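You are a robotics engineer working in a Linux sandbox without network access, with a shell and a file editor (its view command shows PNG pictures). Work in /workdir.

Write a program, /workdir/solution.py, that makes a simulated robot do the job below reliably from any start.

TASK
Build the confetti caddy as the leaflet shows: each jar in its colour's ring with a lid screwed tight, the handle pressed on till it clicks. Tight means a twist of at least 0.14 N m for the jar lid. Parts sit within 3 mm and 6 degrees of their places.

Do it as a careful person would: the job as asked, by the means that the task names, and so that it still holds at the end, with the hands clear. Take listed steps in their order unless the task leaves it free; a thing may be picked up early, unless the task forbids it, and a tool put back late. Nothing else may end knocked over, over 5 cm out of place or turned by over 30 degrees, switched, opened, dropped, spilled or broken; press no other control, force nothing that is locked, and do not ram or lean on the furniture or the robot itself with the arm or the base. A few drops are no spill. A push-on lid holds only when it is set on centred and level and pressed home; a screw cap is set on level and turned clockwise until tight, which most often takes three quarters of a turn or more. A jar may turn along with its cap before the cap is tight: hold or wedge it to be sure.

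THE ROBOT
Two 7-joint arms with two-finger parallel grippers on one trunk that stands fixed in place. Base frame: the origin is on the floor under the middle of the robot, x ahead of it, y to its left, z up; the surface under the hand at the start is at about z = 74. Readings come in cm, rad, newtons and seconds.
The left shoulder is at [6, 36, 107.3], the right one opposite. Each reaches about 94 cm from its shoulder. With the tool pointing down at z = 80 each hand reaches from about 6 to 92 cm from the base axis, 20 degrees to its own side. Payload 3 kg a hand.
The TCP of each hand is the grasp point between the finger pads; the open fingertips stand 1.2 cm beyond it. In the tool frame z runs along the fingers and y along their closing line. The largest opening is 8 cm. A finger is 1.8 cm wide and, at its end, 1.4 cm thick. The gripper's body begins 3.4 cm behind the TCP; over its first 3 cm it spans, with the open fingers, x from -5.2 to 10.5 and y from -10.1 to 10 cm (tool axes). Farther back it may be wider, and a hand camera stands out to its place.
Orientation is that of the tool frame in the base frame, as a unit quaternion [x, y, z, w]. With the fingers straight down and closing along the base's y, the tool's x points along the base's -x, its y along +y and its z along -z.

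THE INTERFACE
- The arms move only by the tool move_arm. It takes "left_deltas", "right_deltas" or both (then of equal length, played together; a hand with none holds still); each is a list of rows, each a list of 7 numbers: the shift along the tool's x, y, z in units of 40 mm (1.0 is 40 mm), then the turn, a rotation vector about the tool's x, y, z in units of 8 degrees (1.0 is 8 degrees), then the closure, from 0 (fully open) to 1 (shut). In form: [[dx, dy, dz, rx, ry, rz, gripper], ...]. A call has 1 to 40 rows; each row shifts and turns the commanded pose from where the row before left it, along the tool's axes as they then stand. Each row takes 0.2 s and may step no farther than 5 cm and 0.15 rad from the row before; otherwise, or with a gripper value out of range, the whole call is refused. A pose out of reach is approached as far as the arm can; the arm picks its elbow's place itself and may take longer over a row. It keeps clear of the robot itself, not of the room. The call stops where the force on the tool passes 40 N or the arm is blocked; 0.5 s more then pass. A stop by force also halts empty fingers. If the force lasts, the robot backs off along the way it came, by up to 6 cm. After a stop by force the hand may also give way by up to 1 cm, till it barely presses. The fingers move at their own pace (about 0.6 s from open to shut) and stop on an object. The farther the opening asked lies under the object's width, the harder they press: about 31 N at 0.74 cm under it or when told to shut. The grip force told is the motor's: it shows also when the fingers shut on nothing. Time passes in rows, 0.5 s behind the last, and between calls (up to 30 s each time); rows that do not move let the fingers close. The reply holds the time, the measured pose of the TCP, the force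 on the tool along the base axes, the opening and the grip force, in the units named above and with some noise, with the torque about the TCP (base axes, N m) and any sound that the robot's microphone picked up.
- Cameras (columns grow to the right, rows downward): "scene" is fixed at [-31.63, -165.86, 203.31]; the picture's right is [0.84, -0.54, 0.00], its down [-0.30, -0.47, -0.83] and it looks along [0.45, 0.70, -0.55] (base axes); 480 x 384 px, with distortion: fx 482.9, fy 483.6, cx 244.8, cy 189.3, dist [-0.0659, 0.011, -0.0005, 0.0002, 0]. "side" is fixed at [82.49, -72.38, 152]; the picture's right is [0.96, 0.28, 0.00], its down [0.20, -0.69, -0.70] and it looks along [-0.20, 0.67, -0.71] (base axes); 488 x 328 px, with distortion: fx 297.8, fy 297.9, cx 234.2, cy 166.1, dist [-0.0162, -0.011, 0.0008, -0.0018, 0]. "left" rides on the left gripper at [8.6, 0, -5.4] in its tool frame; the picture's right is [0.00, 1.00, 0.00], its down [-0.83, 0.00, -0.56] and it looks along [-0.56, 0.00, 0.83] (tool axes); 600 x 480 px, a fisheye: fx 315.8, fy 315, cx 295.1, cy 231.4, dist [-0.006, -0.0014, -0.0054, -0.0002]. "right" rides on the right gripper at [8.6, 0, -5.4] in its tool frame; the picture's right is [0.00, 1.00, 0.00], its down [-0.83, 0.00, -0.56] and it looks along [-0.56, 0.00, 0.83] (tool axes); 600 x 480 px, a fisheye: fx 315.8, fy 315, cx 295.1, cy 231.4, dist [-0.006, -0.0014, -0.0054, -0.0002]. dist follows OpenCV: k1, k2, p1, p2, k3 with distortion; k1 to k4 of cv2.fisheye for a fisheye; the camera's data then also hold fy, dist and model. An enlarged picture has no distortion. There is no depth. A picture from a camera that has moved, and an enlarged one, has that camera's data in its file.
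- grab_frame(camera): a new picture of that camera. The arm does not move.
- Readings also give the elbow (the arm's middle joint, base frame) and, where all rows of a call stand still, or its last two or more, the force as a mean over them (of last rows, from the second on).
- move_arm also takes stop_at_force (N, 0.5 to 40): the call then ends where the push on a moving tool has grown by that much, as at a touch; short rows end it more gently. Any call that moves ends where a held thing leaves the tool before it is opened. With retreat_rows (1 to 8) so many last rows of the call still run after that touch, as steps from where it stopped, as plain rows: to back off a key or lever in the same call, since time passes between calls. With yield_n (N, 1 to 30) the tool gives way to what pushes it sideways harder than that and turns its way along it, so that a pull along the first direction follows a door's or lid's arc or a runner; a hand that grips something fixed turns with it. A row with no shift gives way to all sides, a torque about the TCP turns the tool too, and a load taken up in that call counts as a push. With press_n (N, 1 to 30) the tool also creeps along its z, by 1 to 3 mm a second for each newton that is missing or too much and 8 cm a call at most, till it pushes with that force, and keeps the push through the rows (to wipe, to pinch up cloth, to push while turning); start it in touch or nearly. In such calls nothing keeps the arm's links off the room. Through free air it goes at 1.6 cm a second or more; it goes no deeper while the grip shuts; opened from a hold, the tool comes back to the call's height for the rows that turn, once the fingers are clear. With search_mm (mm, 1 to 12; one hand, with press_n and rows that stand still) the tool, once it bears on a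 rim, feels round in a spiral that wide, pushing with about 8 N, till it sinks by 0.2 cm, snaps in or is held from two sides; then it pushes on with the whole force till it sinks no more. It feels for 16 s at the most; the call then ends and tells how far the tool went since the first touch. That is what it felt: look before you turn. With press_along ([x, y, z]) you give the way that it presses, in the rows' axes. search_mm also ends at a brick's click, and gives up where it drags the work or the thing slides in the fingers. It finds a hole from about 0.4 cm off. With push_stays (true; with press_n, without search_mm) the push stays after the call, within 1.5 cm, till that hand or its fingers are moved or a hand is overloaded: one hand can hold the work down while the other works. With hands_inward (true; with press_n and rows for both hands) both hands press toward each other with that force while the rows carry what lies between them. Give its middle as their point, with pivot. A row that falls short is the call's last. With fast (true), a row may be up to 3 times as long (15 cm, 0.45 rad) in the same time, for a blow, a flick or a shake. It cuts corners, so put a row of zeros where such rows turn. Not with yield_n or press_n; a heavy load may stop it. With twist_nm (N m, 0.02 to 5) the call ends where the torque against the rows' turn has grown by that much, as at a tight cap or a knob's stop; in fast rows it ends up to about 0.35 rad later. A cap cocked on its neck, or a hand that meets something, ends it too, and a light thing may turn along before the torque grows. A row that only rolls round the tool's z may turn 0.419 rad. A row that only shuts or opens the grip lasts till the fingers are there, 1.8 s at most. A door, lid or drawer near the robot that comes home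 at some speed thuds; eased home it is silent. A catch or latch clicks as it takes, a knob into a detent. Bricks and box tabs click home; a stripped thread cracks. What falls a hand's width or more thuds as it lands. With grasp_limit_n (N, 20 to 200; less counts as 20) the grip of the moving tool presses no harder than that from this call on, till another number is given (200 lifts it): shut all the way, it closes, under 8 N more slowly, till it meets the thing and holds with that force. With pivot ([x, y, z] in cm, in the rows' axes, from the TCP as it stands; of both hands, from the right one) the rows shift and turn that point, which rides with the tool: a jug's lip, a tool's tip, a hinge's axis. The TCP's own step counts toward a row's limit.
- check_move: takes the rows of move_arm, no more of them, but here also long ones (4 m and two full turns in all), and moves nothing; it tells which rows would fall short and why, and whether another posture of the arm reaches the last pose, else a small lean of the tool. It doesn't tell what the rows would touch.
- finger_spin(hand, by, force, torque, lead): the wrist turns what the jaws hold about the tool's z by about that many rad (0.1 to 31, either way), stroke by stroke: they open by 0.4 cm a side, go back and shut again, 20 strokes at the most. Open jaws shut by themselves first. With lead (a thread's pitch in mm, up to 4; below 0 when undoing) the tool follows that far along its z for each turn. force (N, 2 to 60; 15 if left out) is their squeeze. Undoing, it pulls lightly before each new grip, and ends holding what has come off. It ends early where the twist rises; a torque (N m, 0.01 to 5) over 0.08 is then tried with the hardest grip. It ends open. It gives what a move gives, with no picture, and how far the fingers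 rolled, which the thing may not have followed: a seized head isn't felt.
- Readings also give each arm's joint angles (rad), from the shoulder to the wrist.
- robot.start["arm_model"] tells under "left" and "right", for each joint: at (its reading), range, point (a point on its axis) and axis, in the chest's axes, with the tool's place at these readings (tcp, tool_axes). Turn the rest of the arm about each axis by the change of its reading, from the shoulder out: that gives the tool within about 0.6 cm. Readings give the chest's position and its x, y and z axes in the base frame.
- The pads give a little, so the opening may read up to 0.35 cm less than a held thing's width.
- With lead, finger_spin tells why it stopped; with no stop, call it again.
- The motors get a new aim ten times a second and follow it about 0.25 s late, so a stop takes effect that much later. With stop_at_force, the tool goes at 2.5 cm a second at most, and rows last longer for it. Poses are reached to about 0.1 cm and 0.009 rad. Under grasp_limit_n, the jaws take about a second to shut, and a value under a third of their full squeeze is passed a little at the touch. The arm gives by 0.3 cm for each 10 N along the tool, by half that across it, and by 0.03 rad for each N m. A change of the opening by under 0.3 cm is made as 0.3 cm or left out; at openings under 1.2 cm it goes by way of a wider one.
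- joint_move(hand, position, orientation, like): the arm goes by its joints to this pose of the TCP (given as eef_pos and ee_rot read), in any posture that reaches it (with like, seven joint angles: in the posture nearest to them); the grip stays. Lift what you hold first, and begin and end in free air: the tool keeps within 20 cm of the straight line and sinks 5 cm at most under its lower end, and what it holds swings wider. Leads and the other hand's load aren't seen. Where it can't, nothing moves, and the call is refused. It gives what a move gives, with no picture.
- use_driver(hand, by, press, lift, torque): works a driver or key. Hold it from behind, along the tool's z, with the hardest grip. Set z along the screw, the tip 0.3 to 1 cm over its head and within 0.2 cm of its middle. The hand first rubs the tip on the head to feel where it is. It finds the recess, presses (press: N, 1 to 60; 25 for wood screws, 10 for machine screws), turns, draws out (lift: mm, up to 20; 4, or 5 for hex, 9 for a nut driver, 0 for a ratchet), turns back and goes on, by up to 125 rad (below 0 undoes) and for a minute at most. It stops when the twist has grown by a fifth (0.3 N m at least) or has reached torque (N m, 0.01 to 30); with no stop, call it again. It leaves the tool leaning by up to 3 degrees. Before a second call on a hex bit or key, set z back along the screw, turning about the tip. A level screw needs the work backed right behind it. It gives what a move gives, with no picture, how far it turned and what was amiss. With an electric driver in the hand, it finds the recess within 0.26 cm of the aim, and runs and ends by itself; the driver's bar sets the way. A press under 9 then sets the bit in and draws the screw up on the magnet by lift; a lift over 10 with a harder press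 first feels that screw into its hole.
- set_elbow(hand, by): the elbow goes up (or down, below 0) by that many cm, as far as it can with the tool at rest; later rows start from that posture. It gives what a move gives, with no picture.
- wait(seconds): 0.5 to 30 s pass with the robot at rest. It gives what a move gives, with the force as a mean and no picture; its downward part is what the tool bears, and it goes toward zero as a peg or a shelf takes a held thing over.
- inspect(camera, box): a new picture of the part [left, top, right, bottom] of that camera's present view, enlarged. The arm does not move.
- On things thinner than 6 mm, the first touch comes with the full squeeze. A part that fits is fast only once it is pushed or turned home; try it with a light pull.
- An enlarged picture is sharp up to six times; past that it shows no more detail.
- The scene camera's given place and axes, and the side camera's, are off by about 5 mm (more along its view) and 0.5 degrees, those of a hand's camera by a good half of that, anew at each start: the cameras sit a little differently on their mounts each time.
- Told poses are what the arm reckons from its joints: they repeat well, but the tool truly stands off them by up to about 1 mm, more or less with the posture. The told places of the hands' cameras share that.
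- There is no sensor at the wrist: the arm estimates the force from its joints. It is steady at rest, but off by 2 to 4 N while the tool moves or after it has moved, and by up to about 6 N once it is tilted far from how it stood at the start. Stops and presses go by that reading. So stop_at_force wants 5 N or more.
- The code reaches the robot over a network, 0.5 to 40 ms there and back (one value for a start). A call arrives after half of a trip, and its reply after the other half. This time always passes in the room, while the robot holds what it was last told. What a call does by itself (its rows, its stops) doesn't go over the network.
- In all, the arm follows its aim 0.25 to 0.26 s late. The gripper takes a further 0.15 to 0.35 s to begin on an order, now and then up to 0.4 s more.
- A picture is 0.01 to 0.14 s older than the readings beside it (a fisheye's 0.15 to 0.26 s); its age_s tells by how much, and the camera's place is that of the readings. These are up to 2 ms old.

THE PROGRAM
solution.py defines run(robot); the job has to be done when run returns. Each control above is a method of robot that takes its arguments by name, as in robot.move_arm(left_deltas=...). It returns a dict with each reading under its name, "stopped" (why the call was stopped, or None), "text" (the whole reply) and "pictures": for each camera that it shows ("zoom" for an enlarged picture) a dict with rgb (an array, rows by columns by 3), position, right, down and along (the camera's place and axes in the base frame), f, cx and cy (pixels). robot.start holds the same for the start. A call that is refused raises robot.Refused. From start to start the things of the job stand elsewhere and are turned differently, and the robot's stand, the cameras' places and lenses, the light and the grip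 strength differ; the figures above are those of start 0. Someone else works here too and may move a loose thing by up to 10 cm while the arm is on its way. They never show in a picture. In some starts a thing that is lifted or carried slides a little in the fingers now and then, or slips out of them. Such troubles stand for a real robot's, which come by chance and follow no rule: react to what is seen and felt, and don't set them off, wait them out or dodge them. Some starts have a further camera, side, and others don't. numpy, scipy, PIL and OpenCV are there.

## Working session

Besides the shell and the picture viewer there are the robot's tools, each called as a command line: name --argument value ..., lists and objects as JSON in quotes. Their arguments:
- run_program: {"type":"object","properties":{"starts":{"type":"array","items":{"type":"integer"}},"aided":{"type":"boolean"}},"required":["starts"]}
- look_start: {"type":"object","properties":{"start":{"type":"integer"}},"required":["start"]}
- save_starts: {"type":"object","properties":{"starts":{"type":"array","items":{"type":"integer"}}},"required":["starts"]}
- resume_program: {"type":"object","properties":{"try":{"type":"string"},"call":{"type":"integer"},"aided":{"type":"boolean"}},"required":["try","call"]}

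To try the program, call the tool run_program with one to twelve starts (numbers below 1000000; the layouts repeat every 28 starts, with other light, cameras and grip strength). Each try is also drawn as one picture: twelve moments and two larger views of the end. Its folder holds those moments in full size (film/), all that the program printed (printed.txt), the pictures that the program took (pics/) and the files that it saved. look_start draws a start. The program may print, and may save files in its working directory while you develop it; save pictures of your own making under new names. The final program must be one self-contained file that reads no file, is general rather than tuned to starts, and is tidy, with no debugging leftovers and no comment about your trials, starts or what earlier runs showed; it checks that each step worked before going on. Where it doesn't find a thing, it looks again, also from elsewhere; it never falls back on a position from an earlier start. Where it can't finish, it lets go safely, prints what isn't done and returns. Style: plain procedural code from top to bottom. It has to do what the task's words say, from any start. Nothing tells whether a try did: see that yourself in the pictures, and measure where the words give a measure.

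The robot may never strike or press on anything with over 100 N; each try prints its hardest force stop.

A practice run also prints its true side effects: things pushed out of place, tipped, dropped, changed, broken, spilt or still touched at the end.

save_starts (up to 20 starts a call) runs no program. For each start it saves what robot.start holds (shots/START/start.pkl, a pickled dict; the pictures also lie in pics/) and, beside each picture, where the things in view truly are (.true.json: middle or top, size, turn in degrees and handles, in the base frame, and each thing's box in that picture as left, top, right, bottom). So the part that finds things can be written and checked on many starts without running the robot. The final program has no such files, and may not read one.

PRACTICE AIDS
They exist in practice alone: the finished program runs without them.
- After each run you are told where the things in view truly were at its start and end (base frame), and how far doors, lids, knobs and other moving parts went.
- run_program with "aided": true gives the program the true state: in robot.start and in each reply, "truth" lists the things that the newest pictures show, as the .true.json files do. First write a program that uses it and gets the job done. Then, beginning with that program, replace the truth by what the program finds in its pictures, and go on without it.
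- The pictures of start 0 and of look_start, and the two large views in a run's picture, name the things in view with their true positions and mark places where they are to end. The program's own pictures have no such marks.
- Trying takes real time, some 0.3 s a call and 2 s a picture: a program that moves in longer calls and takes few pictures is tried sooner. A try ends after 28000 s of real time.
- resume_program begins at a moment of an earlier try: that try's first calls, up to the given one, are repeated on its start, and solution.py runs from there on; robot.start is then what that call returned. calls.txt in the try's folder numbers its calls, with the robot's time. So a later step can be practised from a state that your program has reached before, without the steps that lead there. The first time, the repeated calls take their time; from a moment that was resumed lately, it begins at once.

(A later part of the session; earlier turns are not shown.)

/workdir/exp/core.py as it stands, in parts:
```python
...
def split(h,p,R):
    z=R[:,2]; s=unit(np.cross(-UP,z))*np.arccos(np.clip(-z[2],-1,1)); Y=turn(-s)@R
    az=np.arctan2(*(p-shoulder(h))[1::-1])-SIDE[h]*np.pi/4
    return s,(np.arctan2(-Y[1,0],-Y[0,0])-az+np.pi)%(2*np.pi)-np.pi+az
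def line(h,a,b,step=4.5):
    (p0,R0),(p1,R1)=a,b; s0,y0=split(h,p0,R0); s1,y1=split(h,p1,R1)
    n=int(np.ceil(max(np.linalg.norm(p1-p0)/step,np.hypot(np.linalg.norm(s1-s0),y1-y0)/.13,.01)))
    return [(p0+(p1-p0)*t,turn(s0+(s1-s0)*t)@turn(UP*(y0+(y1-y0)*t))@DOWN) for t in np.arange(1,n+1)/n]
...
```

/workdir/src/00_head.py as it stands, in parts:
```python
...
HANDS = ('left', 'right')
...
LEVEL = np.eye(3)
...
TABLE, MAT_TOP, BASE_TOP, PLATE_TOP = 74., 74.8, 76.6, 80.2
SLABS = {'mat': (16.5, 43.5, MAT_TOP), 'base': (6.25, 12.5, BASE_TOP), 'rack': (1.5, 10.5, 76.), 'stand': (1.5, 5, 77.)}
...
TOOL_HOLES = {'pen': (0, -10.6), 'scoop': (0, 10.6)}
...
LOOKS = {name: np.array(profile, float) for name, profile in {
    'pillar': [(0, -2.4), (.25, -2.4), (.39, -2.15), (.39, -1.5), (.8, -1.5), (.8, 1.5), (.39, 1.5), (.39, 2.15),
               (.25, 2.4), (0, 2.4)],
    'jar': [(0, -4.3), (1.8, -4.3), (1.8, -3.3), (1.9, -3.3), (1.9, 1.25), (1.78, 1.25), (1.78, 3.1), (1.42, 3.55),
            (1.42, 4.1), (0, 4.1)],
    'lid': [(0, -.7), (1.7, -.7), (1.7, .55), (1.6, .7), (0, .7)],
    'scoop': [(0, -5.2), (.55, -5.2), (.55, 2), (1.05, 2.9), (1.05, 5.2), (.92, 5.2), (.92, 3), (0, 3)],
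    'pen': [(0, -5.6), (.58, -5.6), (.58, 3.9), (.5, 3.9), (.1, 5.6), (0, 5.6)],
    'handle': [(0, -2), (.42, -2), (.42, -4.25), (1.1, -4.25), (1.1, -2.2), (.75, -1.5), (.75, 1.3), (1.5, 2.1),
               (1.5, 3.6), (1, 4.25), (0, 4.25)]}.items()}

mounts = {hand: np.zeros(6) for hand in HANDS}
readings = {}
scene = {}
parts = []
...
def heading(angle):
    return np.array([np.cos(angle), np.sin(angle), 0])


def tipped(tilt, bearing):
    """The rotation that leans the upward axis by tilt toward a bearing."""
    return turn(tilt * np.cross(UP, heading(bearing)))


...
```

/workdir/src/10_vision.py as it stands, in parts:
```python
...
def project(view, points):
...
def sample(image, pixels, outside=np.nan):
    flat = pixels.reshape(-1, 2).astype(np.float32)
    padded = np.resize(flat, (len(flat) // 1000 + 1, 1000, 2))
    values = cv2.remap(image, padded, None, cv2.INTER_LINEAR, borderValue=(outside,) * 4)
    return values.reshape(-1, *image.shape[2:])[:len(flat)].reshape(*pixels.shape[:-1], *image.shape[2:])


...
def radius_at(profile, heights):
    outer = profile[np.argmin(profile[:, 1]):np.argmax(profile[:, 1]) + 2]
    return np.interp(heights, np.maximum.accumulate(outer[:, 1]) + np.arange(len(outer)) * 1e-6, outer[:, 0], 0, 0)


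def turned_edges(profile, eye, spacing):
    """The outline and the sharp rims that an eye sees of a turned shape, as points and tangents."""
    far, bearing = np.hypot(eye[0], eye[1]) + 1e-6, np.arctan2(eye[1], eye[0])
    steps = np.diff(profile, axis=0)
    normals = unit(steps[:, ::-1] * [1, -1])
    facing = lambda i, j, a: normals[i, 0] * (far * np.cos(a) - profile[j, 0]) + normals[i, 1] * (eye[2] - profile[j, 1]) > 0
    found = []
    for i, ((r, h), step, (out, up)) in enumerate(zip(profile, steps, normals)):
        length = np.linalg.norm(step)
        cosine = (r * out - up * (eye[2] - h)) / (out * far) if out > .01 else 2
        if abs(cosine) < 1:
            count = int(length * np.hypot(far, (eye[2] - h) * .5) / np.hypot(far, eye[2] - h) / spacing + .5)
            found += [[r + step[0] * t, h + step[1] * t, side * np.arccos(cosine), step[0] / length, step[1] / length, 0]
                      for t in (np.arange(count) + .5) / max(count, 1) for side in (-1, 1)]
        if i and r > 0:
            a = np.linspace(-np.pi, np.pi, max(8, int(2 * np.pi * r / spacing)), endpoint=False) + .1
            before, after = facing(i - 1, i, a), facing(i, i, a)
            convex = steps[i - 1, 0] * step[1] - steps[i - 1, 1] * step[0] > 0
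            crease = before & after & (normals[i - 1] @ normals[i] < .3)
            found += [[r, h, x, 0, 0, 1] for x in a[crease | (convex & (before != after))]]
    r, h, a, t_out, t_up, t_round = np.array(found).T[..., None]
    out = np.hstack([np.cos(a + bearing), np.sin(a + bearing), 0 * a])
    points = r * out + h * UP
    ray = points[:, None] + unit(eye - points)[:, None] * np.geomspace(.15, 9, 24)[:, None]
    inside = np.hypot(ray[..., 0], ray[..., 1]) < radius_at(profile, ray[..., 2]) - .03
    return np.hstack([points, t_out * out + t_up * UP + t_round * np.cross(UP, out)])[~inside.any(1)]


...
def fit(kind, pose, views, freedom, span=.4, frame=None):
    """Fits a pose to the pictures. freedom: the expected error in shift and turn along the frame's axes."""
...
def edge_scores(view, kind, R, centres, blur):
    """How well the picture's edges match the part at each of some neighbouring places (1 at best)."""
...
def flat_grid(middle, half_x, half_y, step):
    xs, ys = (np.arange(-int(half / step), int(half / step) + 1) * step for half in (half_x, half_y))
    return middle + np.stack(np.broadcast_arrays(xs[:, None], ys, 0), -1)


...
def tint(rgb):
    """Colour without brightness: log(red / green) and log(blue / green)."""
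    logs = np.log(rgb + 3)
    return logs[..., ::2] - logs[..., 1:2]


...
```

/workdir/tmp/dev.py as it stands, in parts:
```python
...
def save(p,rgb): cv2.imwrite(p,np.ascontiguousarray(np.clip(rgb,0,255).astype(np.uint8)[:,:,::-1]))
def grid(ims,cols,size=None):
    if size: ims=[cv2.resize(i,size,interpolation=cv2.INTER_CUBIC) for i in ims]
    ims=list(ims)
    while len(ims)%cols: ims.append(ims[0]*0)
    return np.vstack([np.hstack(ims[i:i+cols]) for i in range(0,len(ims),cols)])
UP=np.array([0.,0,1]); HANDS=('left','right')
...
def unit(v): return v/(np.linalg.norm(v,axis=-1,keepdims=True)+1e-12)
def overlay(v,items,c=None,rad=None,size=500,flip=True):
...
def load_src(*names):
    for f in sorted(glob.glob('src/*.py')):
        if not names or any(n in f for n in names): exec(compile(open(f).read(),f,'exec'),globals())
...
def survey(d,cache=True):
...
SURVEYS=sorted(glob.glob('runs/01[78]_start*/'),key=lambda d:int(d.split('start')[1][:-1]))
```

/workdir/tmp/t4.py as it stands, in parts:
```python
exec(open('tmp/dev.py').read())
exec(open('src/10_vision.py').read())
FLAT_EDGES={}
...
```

View /workdir/tmp/m.png

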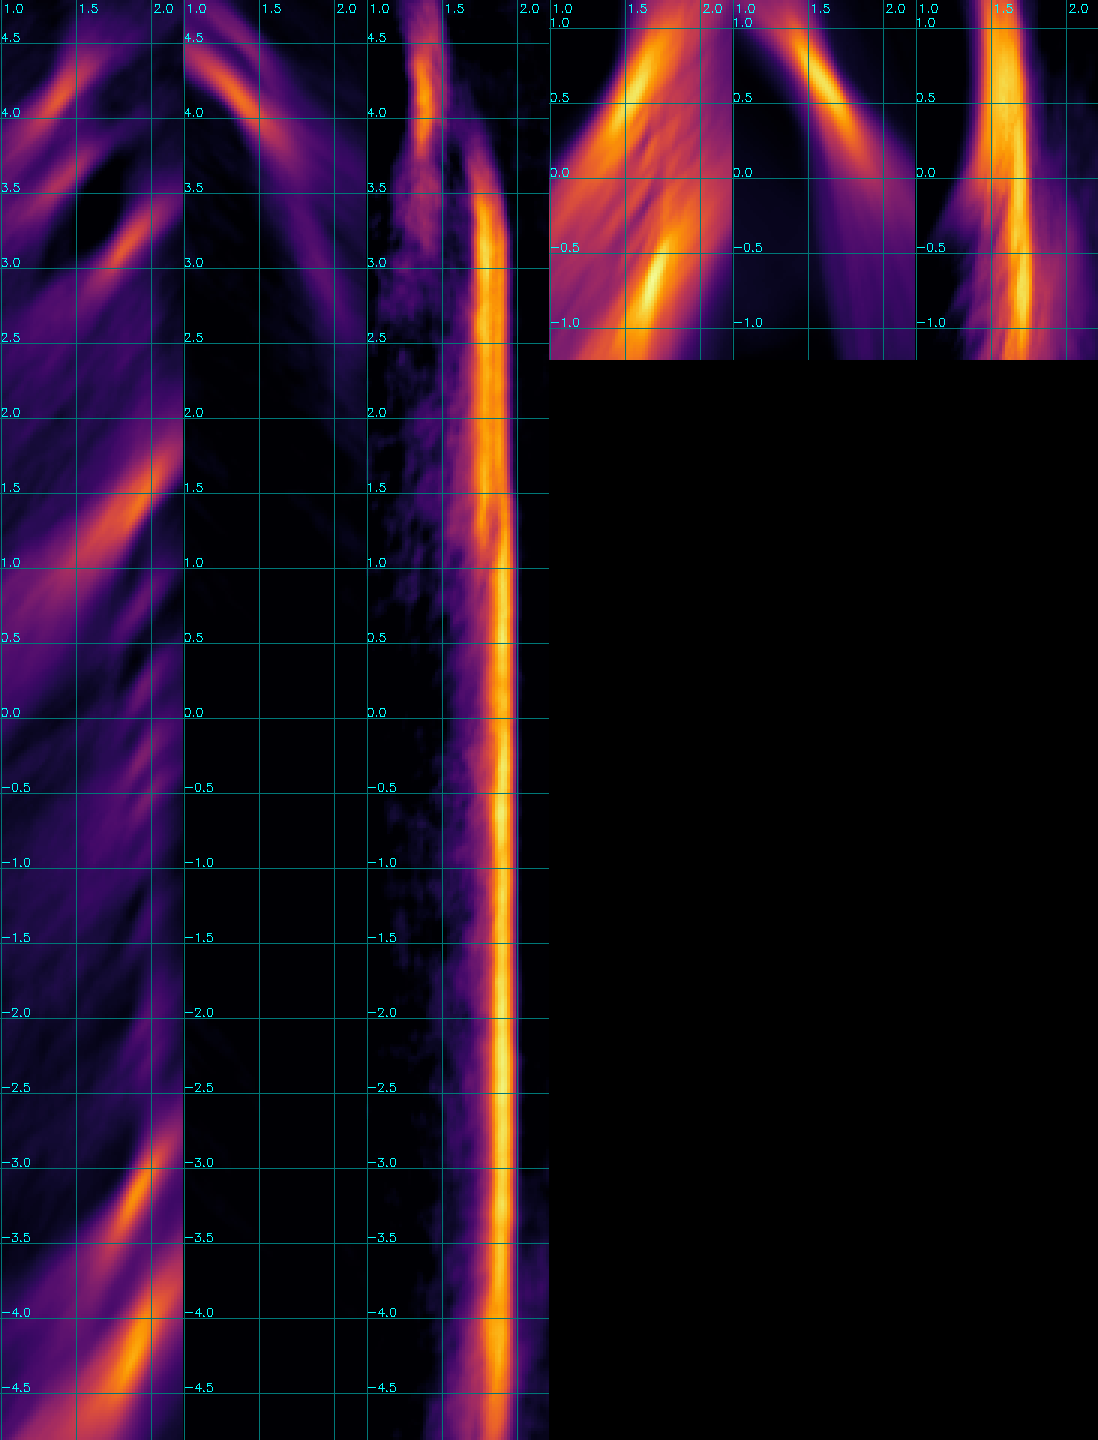

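```bash
cd /workdir
python - <<'EOF'
s=open('src/00_head.py').read()
a=s.index("    'jar': [(0, -4.3)"); b=s.index("    'scoop': [(0, -5.2)")
s=s[:a]+"""    'jar': [(0, -4.28), (1.87, -4.28), (1.9, -3.16), (1.91, 1.44), (1.8, 3.1), (1.37, 3.54), (1.37, 4.13), (0, 4.13)],
    'lid': [(0, -.68), (1.69, -.68), (1.6, .62), (0, .62)],
"""+s[b:]
open('src/00_head.py','w').write(s)
s=open('src/10_vision.py').read()
s=s.replace("""            crease = before & after & (normals[i - 1] @ normals[i] < .3)
            found += [[r, h, x, 0, 0, 1] for x in a[crease | (convex & (before != after))]]""","""            found += [[r, h, x, 0, 0, 1] for x in a[before | after if convex else before & after]]""")
open('src/10_vision.py','w').write(s)
EOF
cat > tmp/t12.py <<'EOF'
exec(open('tmp/dev.py').read()); load_src('00','10')
D={}; B={}
for d in SURVEYS:
    T,W,Z,X=survey(d); base=scene['base']; pl=np.array([t for t in T if t['name']=='well plate'][0]['centre'])
    get=lambda v,P: sample(v['smooth'],project(v,np.array(P,float)))
    ref={h:np.nanmedian(np.vstack([tint(get(v,flat_grid(base[0],5,11,1).reshape(-1,3))) for v in W[2:] if v['hand']==h]),0) for h in HANDS}
    ps,ag=fit('plate',(pl-[0,0,.8],LEVEL),W[2:10],[.5,.5,.5,0,0,.02])
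    row=[]
    for t in T:
        if 'confetti jar' in t['name'] and t['centre'][2]>78.3:
            c=np.array(t['centre']); nm=t['name'].split()[0]; L=[];C=[];Tp=[];M=[]
            for v in W[2:10]:
                if v['hand']!='right': continue
                b=np.arctan2(*(v['eye']-c)[1::-1])
                if np.linalg.norm((v['eye']-c)[:2])<7: continue
                pts=lambda hs,r:[c+r*heading(b+a)+h*UP for a in np.linspace(-.9,.9,7) for h in hs]
                L.append(np.nanmedian(get(v,pts([-2.5,-1.5,-.5,.5,1.1],1.9)),0)); C.append(np.nanmedian(get(v,pts([1.8,2.2,2.7],1.8)),0)); Tp.append(np.nanmedian(get(v,flat_grid(c+4.13*UP,.9,.9,.3).reshape(-1,3)),0))
                M.append(np.nanmedian(get(v,flat_grid(np.array([c[0],c[1],74.8]),6,6,1).reshape(-1,3)),0))
            L,C,Tp,M=map(np.array,(L,C,Tp,M))
            D.setdefault(nm,[]).append(np.r_[np.nanmedian(tint(L),0)-ref['right'],np.nanmedian(tint(C),0)-ref['right'],np.nanmedian(tint(Tp),0)-ref['right']])
            if nm in('white','silver'): row.append(np.r_[np.nanmedian(np.log(L[:,1])),np.nanmedian(np.log(C[:,1])),np.nanmedian(np.log(Tp[:,1])),np.nanmedian(np.log(L[:,1]/C[:,1])),np.nanmedian(np.log(L[:,1]/M[:,1]))])
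    print(d[9:],ps[0]-pl,row[0],row[0]-row[1])
for k,x in D.items(): print(k,np.nanmedian(x,0),np.nanstd(x,0))
EOF
python tmp/t12.py 2>&1 | grep -v Warn | grep -v nanmed
```

```text
start0/ [ 0.018 -0.044 -0.756] [ 4.694  4.78   5.264 -0.017  0.316] [0.523 0.324 0.209 0.342 0.44 ]
start1/ [-0.019  0.144 -0.792] [ 4.831  4.86   5.385 -0.032  0.38 ] [0.34  0.463 0.193 0.247 0.113]
start2/ [ 0.043 -0.063 -0.831] [4.885 4.883 5.32  0.002 0.063] [0.46  0.158 0.109 0.302 0.103]
start3/ [-0.003 -0.008 -0.84 ] [ 4.912  4.909  5.473 -0.033  0.369] [0.542 0.257 0.247 0.25  0.297]
start4/ [-0.013  0.045 -0.728] [ 4.623  4.635  5.498 -0.012 -0.149] [ 0.341  0.107  0.477  0.245 -0.262]
start5/ [ 0.063  0.05  -0.792] [5.161 5.031 5.534 0.084 0.403] [0.582 0.161 0.108 0.375 0.501]
start6/ [ 0.038  0.168 -0.79 ] [ 4.54   4.626  5.264 -0.087  0.269] [0.352 0.178 0.112 0.218 0.471]
start7/ [ 0.037  0.043 -0.788] [4.83  4.78  5.479 0.05  0.082] [0.46  0.123 0.303 0.352 0.05 ]
start8/ [-0.002  0.11  -0.89 ] [4.647 4.607 5.298 0.04  0.139] [0.55  0.012 0.37  0.362 0.37 ]
start9/ [-0.008  0.092 -0.733] [4.725 4.731 5.378 0.039 0.345] [0.376 0.111 0.293 0.27  0.281]
start10/ [-0.092 -0.012 -0.849] [4.624 4.525 5.294 0.085 0.393] [ 0.352 -0.017  0.185  0.354  0.425]
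start11/ [-0.058  0.06  -0.919] [ 4.595  4.632  5.241 -0.102  0.351] [ 0.334  0.122 -0.149  0.146  0.799]
start12/ [-0.117  0.079 -0.769] [4.353 4.275 4.962 0.054 0.391] [0.425 0.014 0.226 0.338 0.274]
start13/ [ 0.001 -0.039 -0.762] [4.634 4.611 5.537 0.013 0.082] [ 0.288 -0.082  0.276  0.321  0.015]
start20/ [ 0.022  0.062 -0.905] [4.807 4.702 5.45  0.103 0.414] [0.336 0.079 0.241 0.417 0.241]
start22/ [-0.039 -0.002 -0.789] [ 4.701  4.734  5.298 -0.024  0.334] [0.502 0.101 0.165 0.219 0.174]
start24/ [-0.08  -0.073 -0.717] [4.681 4.63  5.323 0.035 0.352] [0.346 0.322 0.235 0.29  0.276]
start25/ [ 0.038  0.016 -0.88 ] [4.837 4.756 5.307 0.007 0.422] [0.67  0.212 0.236 0.433 0.462]
start26/ [-0.01  -0.026 -0.821] [ 4.822  4.85   5.338 -0.003  0.354] [0.484 0.278 0.141 0.228 0.388]
start27/ [-0.028 -0.01  -0.698] [4.623 4.57  5.225 0.049 0.422] [0.801 0.366 0.439 0.499 0.62 ]
white [-0.164  0.283 -0.145  0.363 -0.175  0.368] [0.049 0.042 0.017 0.032 0.012 0.033]
gold [ 0.085 -1.15  -0.007 -0.196 -0.034 -0.184] [0.024 0.102 0.025 0.098 0.01  0.039]
silver [-0.208  0.38  -0.179  0.351 -0.199  0.366] [0.089 0.037 0.022 0.022 0.011 0.012]
pink [0.348 0.579 0.182 0.479 0.152 0.492] [0.021 0.024 0.032 0.028 0.032 0.019]
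blue [-0.942  1.192 -0.405  0.815 -0.39   0.752] [0.195 0.147 0.083 0.089 0.049 0.053]
green [-1.269 -0.572 -0.614 -0.006 -0.606 -0.041] [0.093 0.084 0.072 0.06  0.028 0.024]
```

```bash
cd /workdir && python - <<'EOF'
s=open('src/00_head.py').read()
s=s.replace("""mounts = {hand""","""# Tints (see tint) as they differ from that of the base's wood, and which of them each kind of part shows.
TINTS = {'mat': (-.3, .49), 'table': (-.11, .15), 'wood': (.03, -.08), 'white': (-.17, .35), 'gold': (.08, -1.15),
         'pink': (.3, .55), 'blue': (-.7, 1.05), 'green': (-1, -.3), 'orange': (.55, -1.3), 'purple': (.6, 1.3)}
SHOWS = {'jar': ('white', 'gold', 'wood', 'pink', 'blue', 'green'), 'lid': ('white',), 'pillar': ('wood',),
         'handle': ('wood',), 'scoop': ('orange',), 'pen': ('purple',)}
COUNTS = {'scoop': 1, 'pen': 1, 'jar': 6, 'lid': 6, 'handle': 1, 'pillar': 4}
LENGTHS = {'pillar': 4.8, 'jar': 8.8, 'lid': 1.4, 'scoop': 10.4, 'pen': 11.2, 'handle': 8.5}

mounts = {hand""")
open('src/00_head.py','w').write(s)
EOF
cat > src/20_find.py <<'EOF'
# ---------------------------------------------------------------- finding the parts

def over_slab(name, points, margin=0):
    p, R = scene[name]
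    return (np.abs((points - p) @ R)[..., :2] < np.add(SLABS[name][:2], margin)).all(-1)


def ground(points):
    """The height of the table, or of what lies flat on it, under some points."""
    return np.max([np.where(over_slab(name, points), scene[name][0][2], TABLE) for name in SLABS if name in scene], 0)


def resting(kind, places, R):
    """The middles of a part that rests at these places in this attitude."""
    axis = R[:, 2]
    lowest = LOOKS[kind] @ [unit(axis[2] * axis - UP), axis]
    lowest = lowest[lowest[:, 2].argmin()]
    height = ground(places + lowest)
    if axis[2] > .99 and kind == 'pillar':
        height = height - .9 * (height > MAT_TOP + .5)
    if axis[2] > .99 and kind in TOOL_HOLES:
        height = np.minimum(height, MAT_TOP)
    return np.concatenate([places[..., :2], (height - lowest[2])[..., None]], -1)


def colour_map(view, kind):
    """1 where the picture has one of the kind's colours, 0 elsewhere."""
    if 'colours' not in view['fields']:
        tints = tint(cv2.medianBlur(view['rgb'], 5)) - scene['wood'][view['hand']]
        view['fields']['colours'] = np.argmin([((tints - np.float32(t)) ** 2).sum(2) for t in TINTS.values()], 0)
    if kind not in view['fields']:
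        shown = np.array([name in SHOWS[kind] for name in TINTS], np.float32)
        view['fields'][kind] = shown[view['fields']['colours']] + 0 * view['smooth'][..., 0]
    return view['fields'][kind]


def colour_share(kind, views, points):
    """The share of the views in which each point has one of the kind's colours."""
    votes = np.array([sample(colour_map(view, kind), project(view, points)) for view in views])
    return np.nansum(votes, 0) / np.maximum(np.isfinite(votes).sum(0), min(len(views), 2))


def spine(kind, pose, count=5):
    return pose[0][..., None, :] + np.linspace(-.35, .35, count)[:, None] * LENGTHS[kind] * pose[1][:, 2]


def within(part, points, margin):
    local = (points - part['pose'][0]) @ part['pose'][1]
    heights = np.clip(local[..., 2], *LOOKS[part['kind']][[0, -1], 1] * .9)
    return (np.hypot(local[..., 0], local[..., 1]) < radius_at(LOOKS[part['kind']], heights) + margin) \
        & (np.abs(local[..., 2]) < LENGTHS[part['kind']] / 2 + margin)


def best_views(views, point, count):
    """The nearest views that show a point."""
    showing = [view for view in views if np.isfinite(sample(view['smooth'], project(view, point))).all()]
    return sorted(showing, key=lambda view: np.linalg.norm(view['eye'] - point))[:count]


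def search(kind, views, attitudes):
    """Tries a kind of part all over the work surface; gives the poses that match the pictures, the best first."""
    mat = scene['mat']
    places = mat[0] + flat_grid(0, SLABS['mat'][0] + 11, SLABS['mat'][1] + 11, .3).reshape(-1, 3) @ mat[1].T
    middles = resting(kind, places, attitudes[0])
    free = colour_share(kind, views, middles) > .55
    for part in parts:
        free[free] = ~within(part, middles[free], .2)
    places, found = places[free], []
    tiles = np.floor(places[:, :2] / 4) @ [1, 1000]
    for R in attitudes:
        middles = resting(kind, places, R)
        likely = colour_share(kind, views, spine(kind, (middles, R))).mean(1) > .65
        for tile in np.unique(tiles[likely]):
            centres = middles[likely & (tiles == tile)]
            scores = sum(edge_scores(view, kind, R, centres, .15) for view in best_views(views, centres.mean(0), 4)) / 4
            found.append((np.max(scores), (centres[np.argmax(scores)], R)))
    return [pose for score, pose in sorted(found, key=lambda pair: -pair[0]) if score > .2]


def settle(kind, pose, views):
    """Fits a resting part to the pictures; gives its pose and how well it matches."""
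    upright = abs(pose[1][2, 2]) > .99
    pose, agreement = fit(kind, pose, views, [.4, .4, .05, 0, 0, 0] if upright else [.5, .5, .3, .15, .15, .15])
    return pose, agreement.sum() / max(len(views), 3)


def attitudes_at(kind, degrees):
    bearings = np.radians(np.arange(0, 180 if (kind, degrees) == ('pillar', 90) else 360, 45 if kind == 'lid' else 15))
    return [tipped(np.radians(degrees), bearing) for bearing in (bearings if degrees % 180 else [0])]


def find_parts(kind, views):
    """Adds the parts of a kind that are not known yet, trying the likeliest attitudes first."""
    rounds = {'lid': [(0, 20), (90,)], 'handle': [(0, 87)], 'jar': [(0,), (90, 78, 66, 54)]}.get(kind, [(0,), (90, 75, 60)])
    wanted = lambda: COUNTS[kind] - sum(part['kind'] == kind for part in parts)
    for tilts in rounds:
        if wanted():
            poses = [pose for tilt in tilts for pose in search(kind, views, attitudes_at(kind, tilt))[:25]]
            fits = [settle(kind, pose, best_views(views, pose[0], 4)) for pose in poses]
            for pose, match in sorted(fits, key=lambda pair: -pair[1] - .05 * (abs(pair[0][1][2, 2]) > .999)):
                overlaps = any(within(part, spine(kind, pose), .3).any() for part in parts)
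                if DEBUG and not overlaps: LOG.append((kind, tilts, wanted(), pose, match))
                if wanted() and match > .45 and not overlaps:
                    parts.append(dict(kind=kind, pose=pose, name=kind, goal=None))
EOF
cat > tmp/t13.py <<'EOF'
exec(open('tmp/dev.py').read()); load_src('00','10','20'); DEBUG=True
KN={'wooden pillar':'pillar','confetti scoop':'scoop','picker pen':'pen','jar lid':'lid'}
sel=[d for d in SURVEYS if len(sys.argv)==1 or d.split('start')[1][:-1] in sys.argv[1:]]
for d in sel:
    T,W,Z,X=survey(d); base=scene['base']; V=W[2:10]; LOG=[]; t0=time.time()
    get=lambda v,P: sample(v['smooth'],project(v,np.array(P,float)))
    scene['wood']={h:np.nanmedian(np.vstack([tint(get(v,flat_grid(base[0],5,11,1).reshape(-1,3))) for v in W[2:] if v['hand']==h]),0) for h in HANDS}
    pl=np.array([t for t in T if t['name']=='well plate'][0]['centre'])
    scene['rack']=(np.r_[pl[:2]+[-13.5,1],76],LEVEL); scene['stand']=(np.r_[pl[:2]+[-20.8,5.5],77],LEVEL)
    out=[]
    for kind in COUNTS:
        t1=time.time(); find_parts(kind,V); L=[l for l in LOG if l[0]==kind]
        got=[l for l in L if any(p['pose'] is l[3] for p in parts)]; rest=[l for l in L if not any(p['pose'] is l[3] for p in parts)]
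        out.append('%s %d %.2f/%.2f %.0fs'%(kind,len(got),min([l[4] for l in got]+[9]),max([l[4] for l in rest]+[0]),time.time()-t1))
    err=[]
    for t in T:
        if t['name']=='well plate': continue
        k=KN.get(t['name'],'jar'); e=min([np.linalg.norm(p['pose'][0]-t['centre']) for p in parts if p['kind']==k]+[99])
        if e>.25: err.append((k,t['centre'],round(e,2)))
    print(d[9:],' | '.join(out),err,flush=True)
    pickle.dump(parts,open(d+'parts.pkl','wb'))
    if len(sel)==1: save('tmp/m.png',grid([overlay(W[i],[(p['kind'],p['pose']) for p in parts],size=800)[160:] for i in (4,5,6,7)],2))
EOF
python tmp/t13.py 24
```

```text
start24/ scoop 1 0.52/0.00 1s | pen 0 9.00/0.00 0s | jar 6 0.52/0.48 65s | lid 5 0.64/0.44 7s | handle 0 9.00/0.37 4s | pillar 4 0.55/0.40 10s [('jar', [81.2, -15.1, 76.3], np.float64(0.29)), ('pen', [48.6, 43.5, 80.4], 99), ('lid', [41.8, -25.9, 74.7], np.float64(8.47))]
```

View /workdir/tmp/m.png

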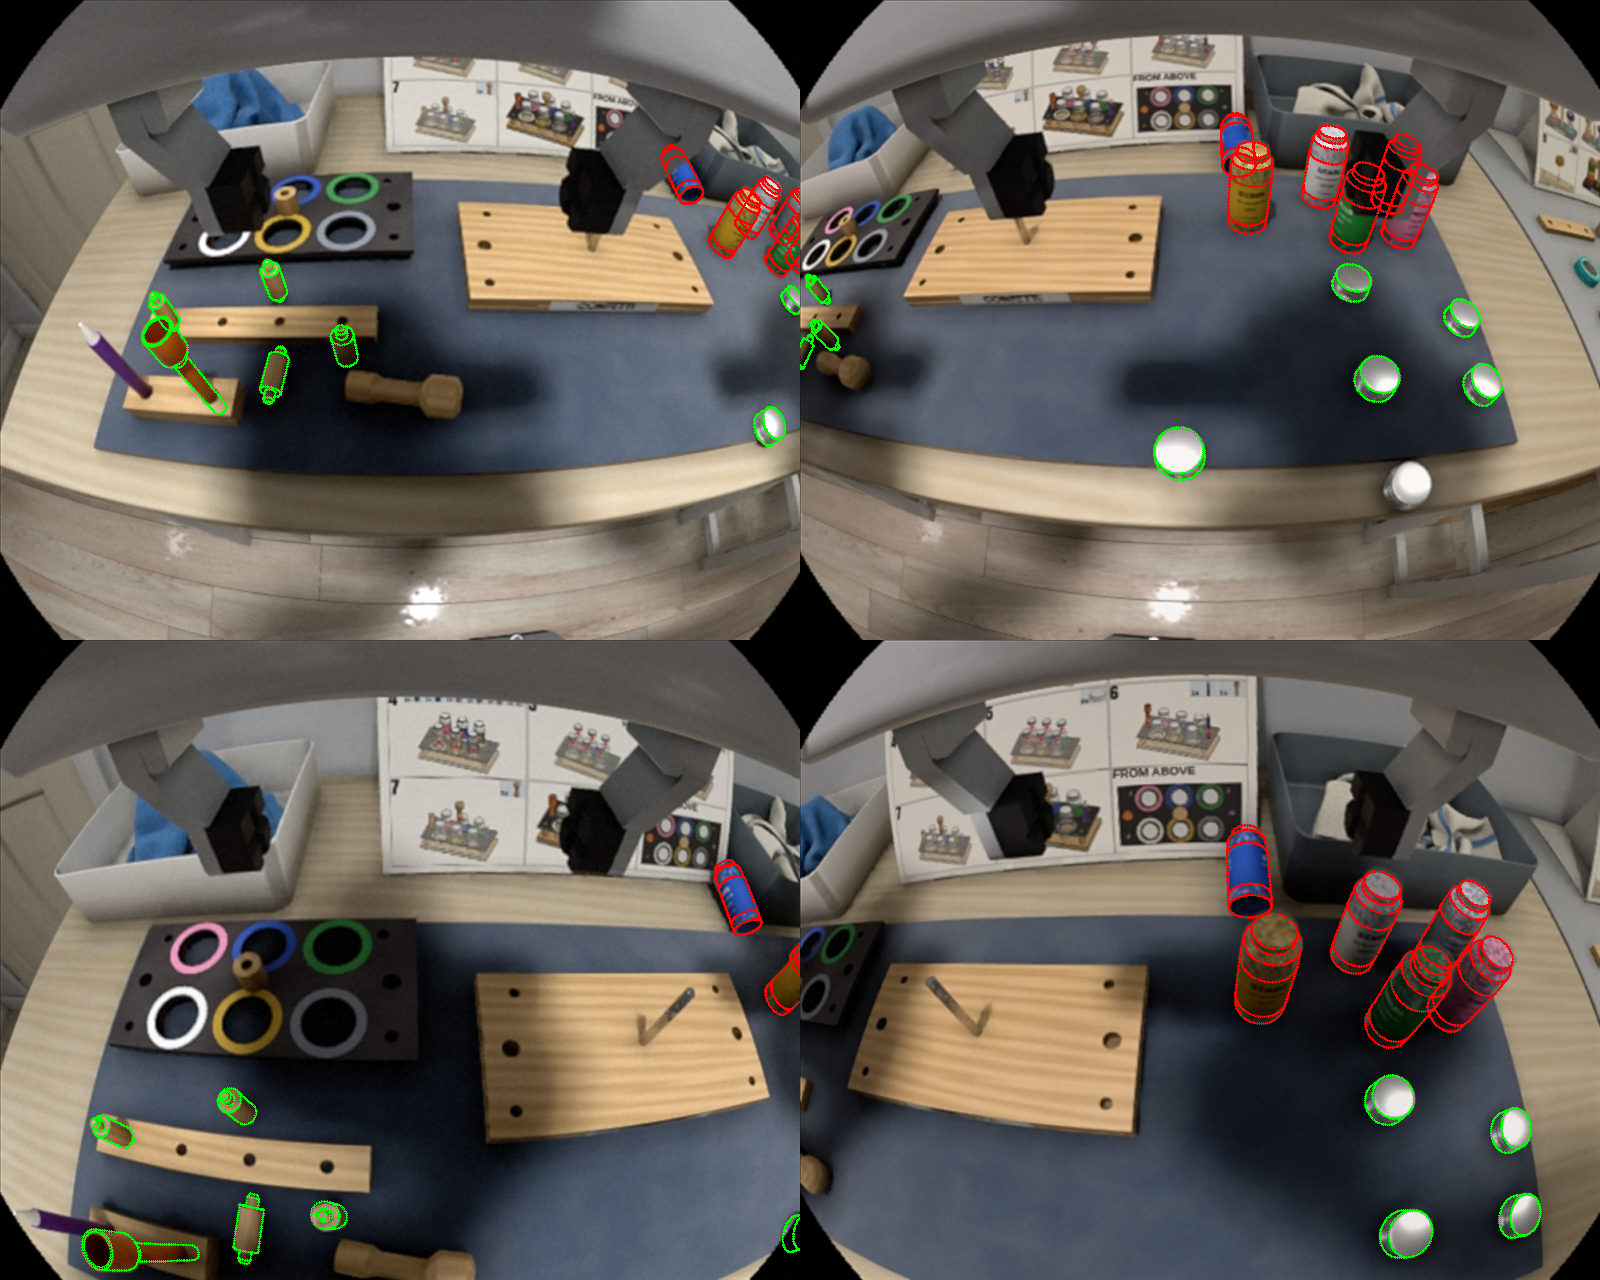

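```bash
cd /workdir && cat > tmp/t14.py <<'EOF'
exec(open('tmp/dev.py').read()); load_src('00','10','20')
T,W,Z,X=survey('runs/017_start24/')
ims=[]
for i in (2,4):
    v=W[i]; P=flat_grid(np.array([50.,21.5,76.1]),3,7,.02)[::-1,::-1]
    im=np.clip(sample(v['rgb'],project(v,P),0)*1.8,0,255).astype(np.uint8).copy()
    for k in range(0,im.shape[1],50): cv2.line(im,(k,0),(k,8),(255,255,0))
    for k in range(0,im.shape[0],50): cv2.line(im,(0,k),(8,k),(255,255,0))
    ims.append(im)
z=cv2.imread(glob.glob('runs/006_start0/pics/033_zoom.png')[0])[:,:,::-1]
a=np.vstack(ims); save('tmp/m.png',np.hstack([a,cv2.resize(z,(a.shape[0],a.shape[0]))]))
EOF
python tmp/t14.py
```

```text
(no output)
```

View /workdir/tmp/m.png

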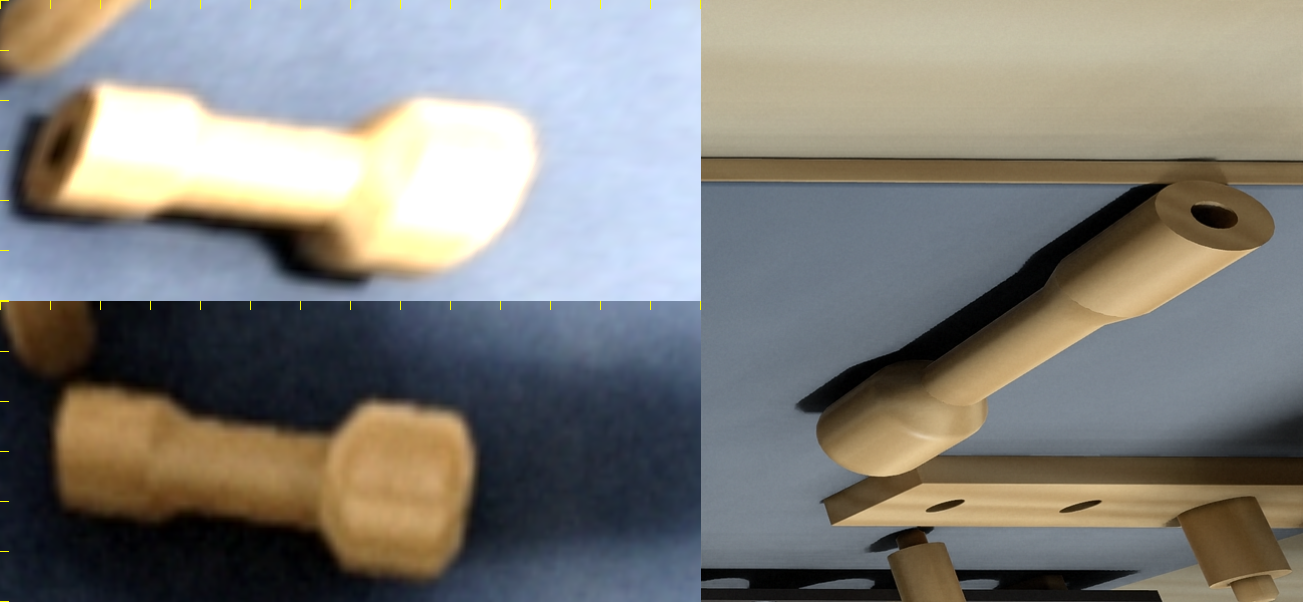

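```bash
cd /workdir && python - <<'EOF'
s=open('src/00_head.py').read()
a=s.index("    'handle': [(0, -2)"); b=s.index("}.items()}")
s=s[:a]+"""    'handle': [(0, -2), (.42, -2), (.42, -4.1), (1.25, -4.1), (1.25, -2.1), (.9, -1.5), (.9, 1.4), (1.62, 2.1),
               (1.62, 3.6), (1.1, 4.1), (0, 4.1)]"""+s[b:]
a=s.index("SHOWS = {"); b=s.index("LENGTHS =")
s=s[:a]+"""STOCK = [('scoop', ('orange',), 1), ('pen', ('purple',), 1), ('jar', ('pink',), 1), ('jar', ('blue',), 1),
         ('jar', ('green',), 1), ('jar', ('gold', 'wood'), 1), ('jar', ('white',), 2), ('lid', ('white',), 6),
         ('handle', ('wood',), 1), ('pillar', ('wood',), 4)]
"""+s[b:]
s=s.replace("'handle': 8.5}","'handle': 8.2}")
open('src/00_head.py','w').write(s)
s=open('src/20_find.py').read()
s=s.replace('''def colour_map(view, kind):
    """1 where the picture has one of the kind's colours, 0 elsewhere."""''','''def colour_map(view, colours):
    """1 where the picture has one of these colours, 0 elsewhere."""''')
s=s.replace("""    if kind not in view['fields']:
        shown = np.array([name in SHOWS[kind] for name in TINTS], np.float32)
        view['fields'][kind] = shown[view['fields']['colours']] + 0 * view['smooth'][..., 0]
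    return view['fields'][kind]""","""    if colours not in view['fields']:
        shown = np.array([name in colours for name in TINTS], np.float32)
        view['fields'][colours] = shown[view['fields']['colours']] + 0 * view['smooth'][..., 0]
    return view['fields'][colours]""")
s=s.replace("def colour_share(kind, views, points)","def colour_share(colours, views, points)").replace("one of the kind's colours","one of these colours").replace("colour_map(view, kind)","colour_map(view, colours)")
s=s.replace("def search(kind, views, attitudes)","def search(kind, colours, views, attitudes)").replace("colour_share(kind,","colour_share(colours,")
s=s.replace("np.linspace(-.35, .35, count)","np.linspace(-.28, .28, count)")
s=s.replace("def find_parts(kind, views)","def find_parts(kind, colours, count, views)").replace("COUNTS[kind] - sum(part['kind'] == kind for part in parts)","count - sum((part['kind'], part['colours']) == (kind, colours) for part in parts)")
s=s.replace("search(kind, views, att","search(kind, colours, views, att").replace("dict(kind=kind, pose=pose,","dict(kind=kind, colours=colours, pose=pose,").replace("max(len(views), 3)","max(len(views), 2)")
open('src/20_find.py','w').write(s)
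s=open('tmp/t13.py').read()
s=s.replace("for kind in COUNTS:","for kind,colours,count in STOCK:").replace("t1=time.time(); find_parts(kind,V)","t1=time.time(); LOG=[]; find_parts(kind,colours,count,V)")
s=s.replace("out.append('%s %d %.2f/%.2f %.0fs'%(kind,len(got),","out.append('%s%s %.2f/%.2f %.0f'%((colours[0] if kind=='jar' else kind)[:3],'' if len(got)==count else '!!%d'%len(got),").replace("round(e,2)","float(round(e,2))")
open('tmp/t13.py','w').write(s)
EOF
(python tmp/t13.py 0 1 2 3 4 5 6 7 8 9 > tmp/a.txt 2>&1 &  python tmp/t13.py 10 11 12 13 20 22 24 25 26 27 > tmp/b.txt 2>&1; wait); cat tmp/a.txt tmp/b.txt
```

```text
start0/ sco 0.56/0.00 1 | pen 0.56/0.00 0 | pin 0.62/0.00 0 | blu 0.52/0.00 0 | gre 0.60/0.00 0 | gol 0.67/0.00 0 | whi 0.46/0.45 50 | lid 0.45/0.41 5 | han!!0 9.00/0.39 5 | pil 0.61/0.40 1 [('jar', [81.9, -34.4, 79.2], 7.81)]
start1/ sco 0.53/0.00 1 | pen 0.53/0.00 0 | pin 0.60/0.00 0 | blu 0.60/0.33 3 | gre 0.59/0.00 0 | gol 0.67/0.00 0 | whi 0.62/0.29 1 | lid!!5 0.71/0.44 9 | han 0.46/0.34 6 | pil 0.58/0.00 0 [('lid', [47.9, -36.7, 75.2], 6.59)]
start2/ sco 0.56/0.00 1 | pen 0.57/0.00 0 | pin 0.62/0.00 0 | blu!!0 9.00/0.36 1 | gre 0.62/0.00 0 | gol 0.66/0.00 0 | whi 0.63/0.00 1 | lid 0.49/0.48 5 | han!!0 9.00/0.40 5 | pil 0.62/0.44 11 [('jar', [81.4, -18.2, 79.2], 7.86), ('lid', [58.0, -38.3, 75.2], 5.8)]
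start3/ sco 0.55/0.00 1 | pen 0.56/0.00 0 | pin 0.62/0.00 0 | blu 0.53/0.00 1 | gre 0.61/0.00 0 | gol 0.62/0.00 0 | whi 0.64/0.00 1 | lid 0.72/0.40 5 | han!!0 9.00/0.35 4 | pil 0.45/0.37 11 [('pillar', [52.3, 40.0, 77.2], 3.96)]
start4/ sco!!0 9.00/0.00 1 | pen 0.59/0.00 0 | pin 0.60/0.00 0 | blu 0.53/0.00 0 | gre 0.50/0.00 0 | gol 0.54/0.00 1 | whi 0.52/0.00 1 | lid 0.62/0.46 5 | han!!0 9.00/0.35 4 | pil 0.52/0.35 0 [('scoop', [63.6, 27.5, 80.0], 99.0)]
start5/ sco 0.58/0.00 1 | pen 0.55/0.00 0 | pin 0.61/0.00 0 | blu!!0 9.00/0.00 1 | gre 0.61/0.00 0 | gol 0.62/0.00 1 | whi 0.59/0.00 1 | lid 0.70/0.40 5 | han!!0 9.00/0.38 5 | pil 0.60/0.41 1 [('jar', [88.9, -8.5, 79.2], 8.65)]
start6/ sco 0.58/0.00 1 | pen 0.60/0.00 0 | pin 0.63/0.00 0 | blu!!0 9.00/0.00 1 | gre 0.56/0.00 0 | gol 0.60/0.00 0 | whi 0.56/0.00 1 | lid 0.46/0.40 5 | han!!0 9.00/0.37 5 | pil 0.53/0.38 1 [('jar', [79.7, -25.8, 79.2], 0.25), ('jar', [69.7, -17.2, 79.2], 5.96)]
start7/ sco 0.58/0.00 1 | pen 0.59/0.00 0 | pin 0.56/0.00 0 | blu!!0 9.00/0.38 1 | gre 0.53/0.00 0 | gol 0.59/0.00 0 | whi 0.53/0.22 1 | lid 0.63/0.43 6 | han!!0 9.00/0.34 5 | pil 0.57/0.38 0 [('jar', [81.3, -10.7, 79.2], 8.08)]
start8/ sco 0.56/0.00 1 | pen 0.58/0.00 0 | pin 0.60/0.00 0 | blu 0.47/0.00 0 | gre 0.55/0.00 0 | gol 0.66/0.00 1 | whi 0.55/0.00 1 | lid 0.45/0.45 5 | han!!0 9.00/0.37 4 | pil 0.63/0.36 1 [('lid', [65.7, -36.6, 75.5], 6.44)]
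start9/ sco 0.57/0.00 1 | pen 0.50/0.00 0 | pin 0.65/0.00 0 | blu!!0 9.00/0.00 1 | gre 0.61/0.00 0 | gol 0.65/0.00 0 | whi 0.66/0.00 1 | lid 0.50/0.48 9 | han!!0 9.00/0.42 4 | pil 0.53/0.40 1 [('jar', [62.3, -13.7, 79.2], 14.97), ('lid', [53.0, -30.3, 75.2], 8.47)]
start10/ sco 0.54/0.00 1 | pen 0.49/0.00 0 | pin 0.62/0.00 0 | blu 0.51/0.00 3 | gre 0.59/0.00 0 | gol 0.66/0.00 0 | whi 0.60/0.00 1 | lid 0.51/0.40 4 | han!!0 9.00/0.38 4 | pil!!3 0.60/0.41 10 [('pillar', [41.1, 45.7, 76.4], 11.96), ('lid', [38.2, -22.0, 75.3], 0.66)]
start11/ sco 0.46/0.00 1 | pen 0.47/0.00 0 | pin 0.61/0.00 0 | blu 0.60/0.00 0 | gre 0.59/0.00 0 | gol 0.62/0.00 0 | whi 0.63/0.00 1 | lid 0.50/0.40 4 | han!!0 9.00/0.35 5 | pil 0.53/0.44 11 [('jar', [41.8, -36.3, 78.4], 0.3), ('jar', [63.0, -46.4, 79.2], 0.31), ('jar', [66.5, -34.8, 79.2], 0.26), ('lid', [50.7, -41.2, 75.5], 0.27)]
start12/ sco 0.61/0.00 1 | pen 0.61/0.00 0 | pin 0.62/0.00 0 | blu 0.67/0.00 0 | gre 0.62/0.00 0 | gol 0.66/0.00 0 | whi 0.62/0.00 1 | lid 0.45/0.51 9 | han!!0 9.00/0.38 5 | pil 0.54/0.42 12 [('lid', [47.8, -36.7, 75.2], 7.24)]
start13/ sco 0.60/0.00 1 | pen!!0 9.00/0.00 1 | pin 0.60/0.00 0 | blu!!0 9.00/0.40 2 | gre 0.59/0.00 0 | gol 0.64/0.00 1 | whi 0.55/0.00 1 | lid 0.67/0.42 6 | han!!0 9.00/0.40 5 | pil 0.63/0.40 1 [('jar', [75.8, -5.1, 79.2], 7.14), ('pen', [48.6, 48.5, 80.4], 99.0)]
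start20/ sco 0.56/0.00 1 | pen 0.57/0.00 0 | pin 0.57/0.00 0 | blu 0.58/0.00 0 | gre 0.58/0.00 0 | gol 0.63/0.00 1 | whi 0.60/0.00 1 | lid 0.46/0.45 5 | han!!0 9.00/0.40 5 | pil 0.60/0.41 1 []
start22/ sco 0.55/0.00 1 | pen 0.56/0.00 0 | pin 0.62/0.00 0 | blu 0.61/0.00 0 | gre 0.61/0.00 0 | gol 0.62/0.00 0 | whi 0.62/0.00 1 | lid 0.47/0.37 5 | han!!0 9.00/0.00 4 | pil!!3 0.63/0.44 12 [('pillar', [41.4, 42.2, 74.8], 16.96)]
start24/ sco 0.52/0.00 1 | pen 0.49/0.00 0 | pin 0.61/0.00 0 | blu 0.52/0.00 3 | gre 0.57/0.00 0 | gol 0.68/0.00 1 | whi 0.57/0.00 1 | lid 0.56/0.36 5 | han!!0 9.00/0.38 5 | pil 0.55/0.40 12 [('jar', [81.2, -15.1, 76.3], 0.29)]
start25/ sco 0.57/0.00 1 | pen 0.57/0.00 0 | pin 0.59/0.00 0 | blu 0.59/0.00 0 | gre 0.57/0.00 0 | gol 0.64/0.00 0 | whi 0.53/0.00 1 | lid 0.51/0.50 6 | han!!0 9.00/0.37 4 | pil 0.61/0.36 13 [('lid', [42.8, -40.4, 75.2], 0.59)]
start26/ sco 0.60/0.00 1 | pen 0.60/0.00 0 | pin 0.54/0.00 0 | blu 0.64/0.00 0 | gre 0.54/0.00 0 | gol 0.59/0.00 0 | whi 0.53/0.00 1 | lid 0.49/0.44 5 | han!!0 9.00/0.43 5 | pil 0.66/0.46 13 []
start27/ sco 0.62/0.00 1 | pen 0.61/0.00 0 | pin 0.57/0.00 0 | blu!!0 9.00/0.00 0 | gre!!0 9.00/0.37 2 | gol 0.63/0.00 0 | whi 0.61/0.00 1 | lid 0.60/0.37 5 | han!!0 9.00/0.39 4 | pil 0.46/0.44 10 [('pillar', [60.8, 34.5, 75.6], 0.65), ('pillar', [52.8, 16.3, 76.4], 19.59), ('jar', [52.0, -29.4, 78.4], 13.59), ('jar', [72.1, -28.8, 79.2], 7.22)]
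```

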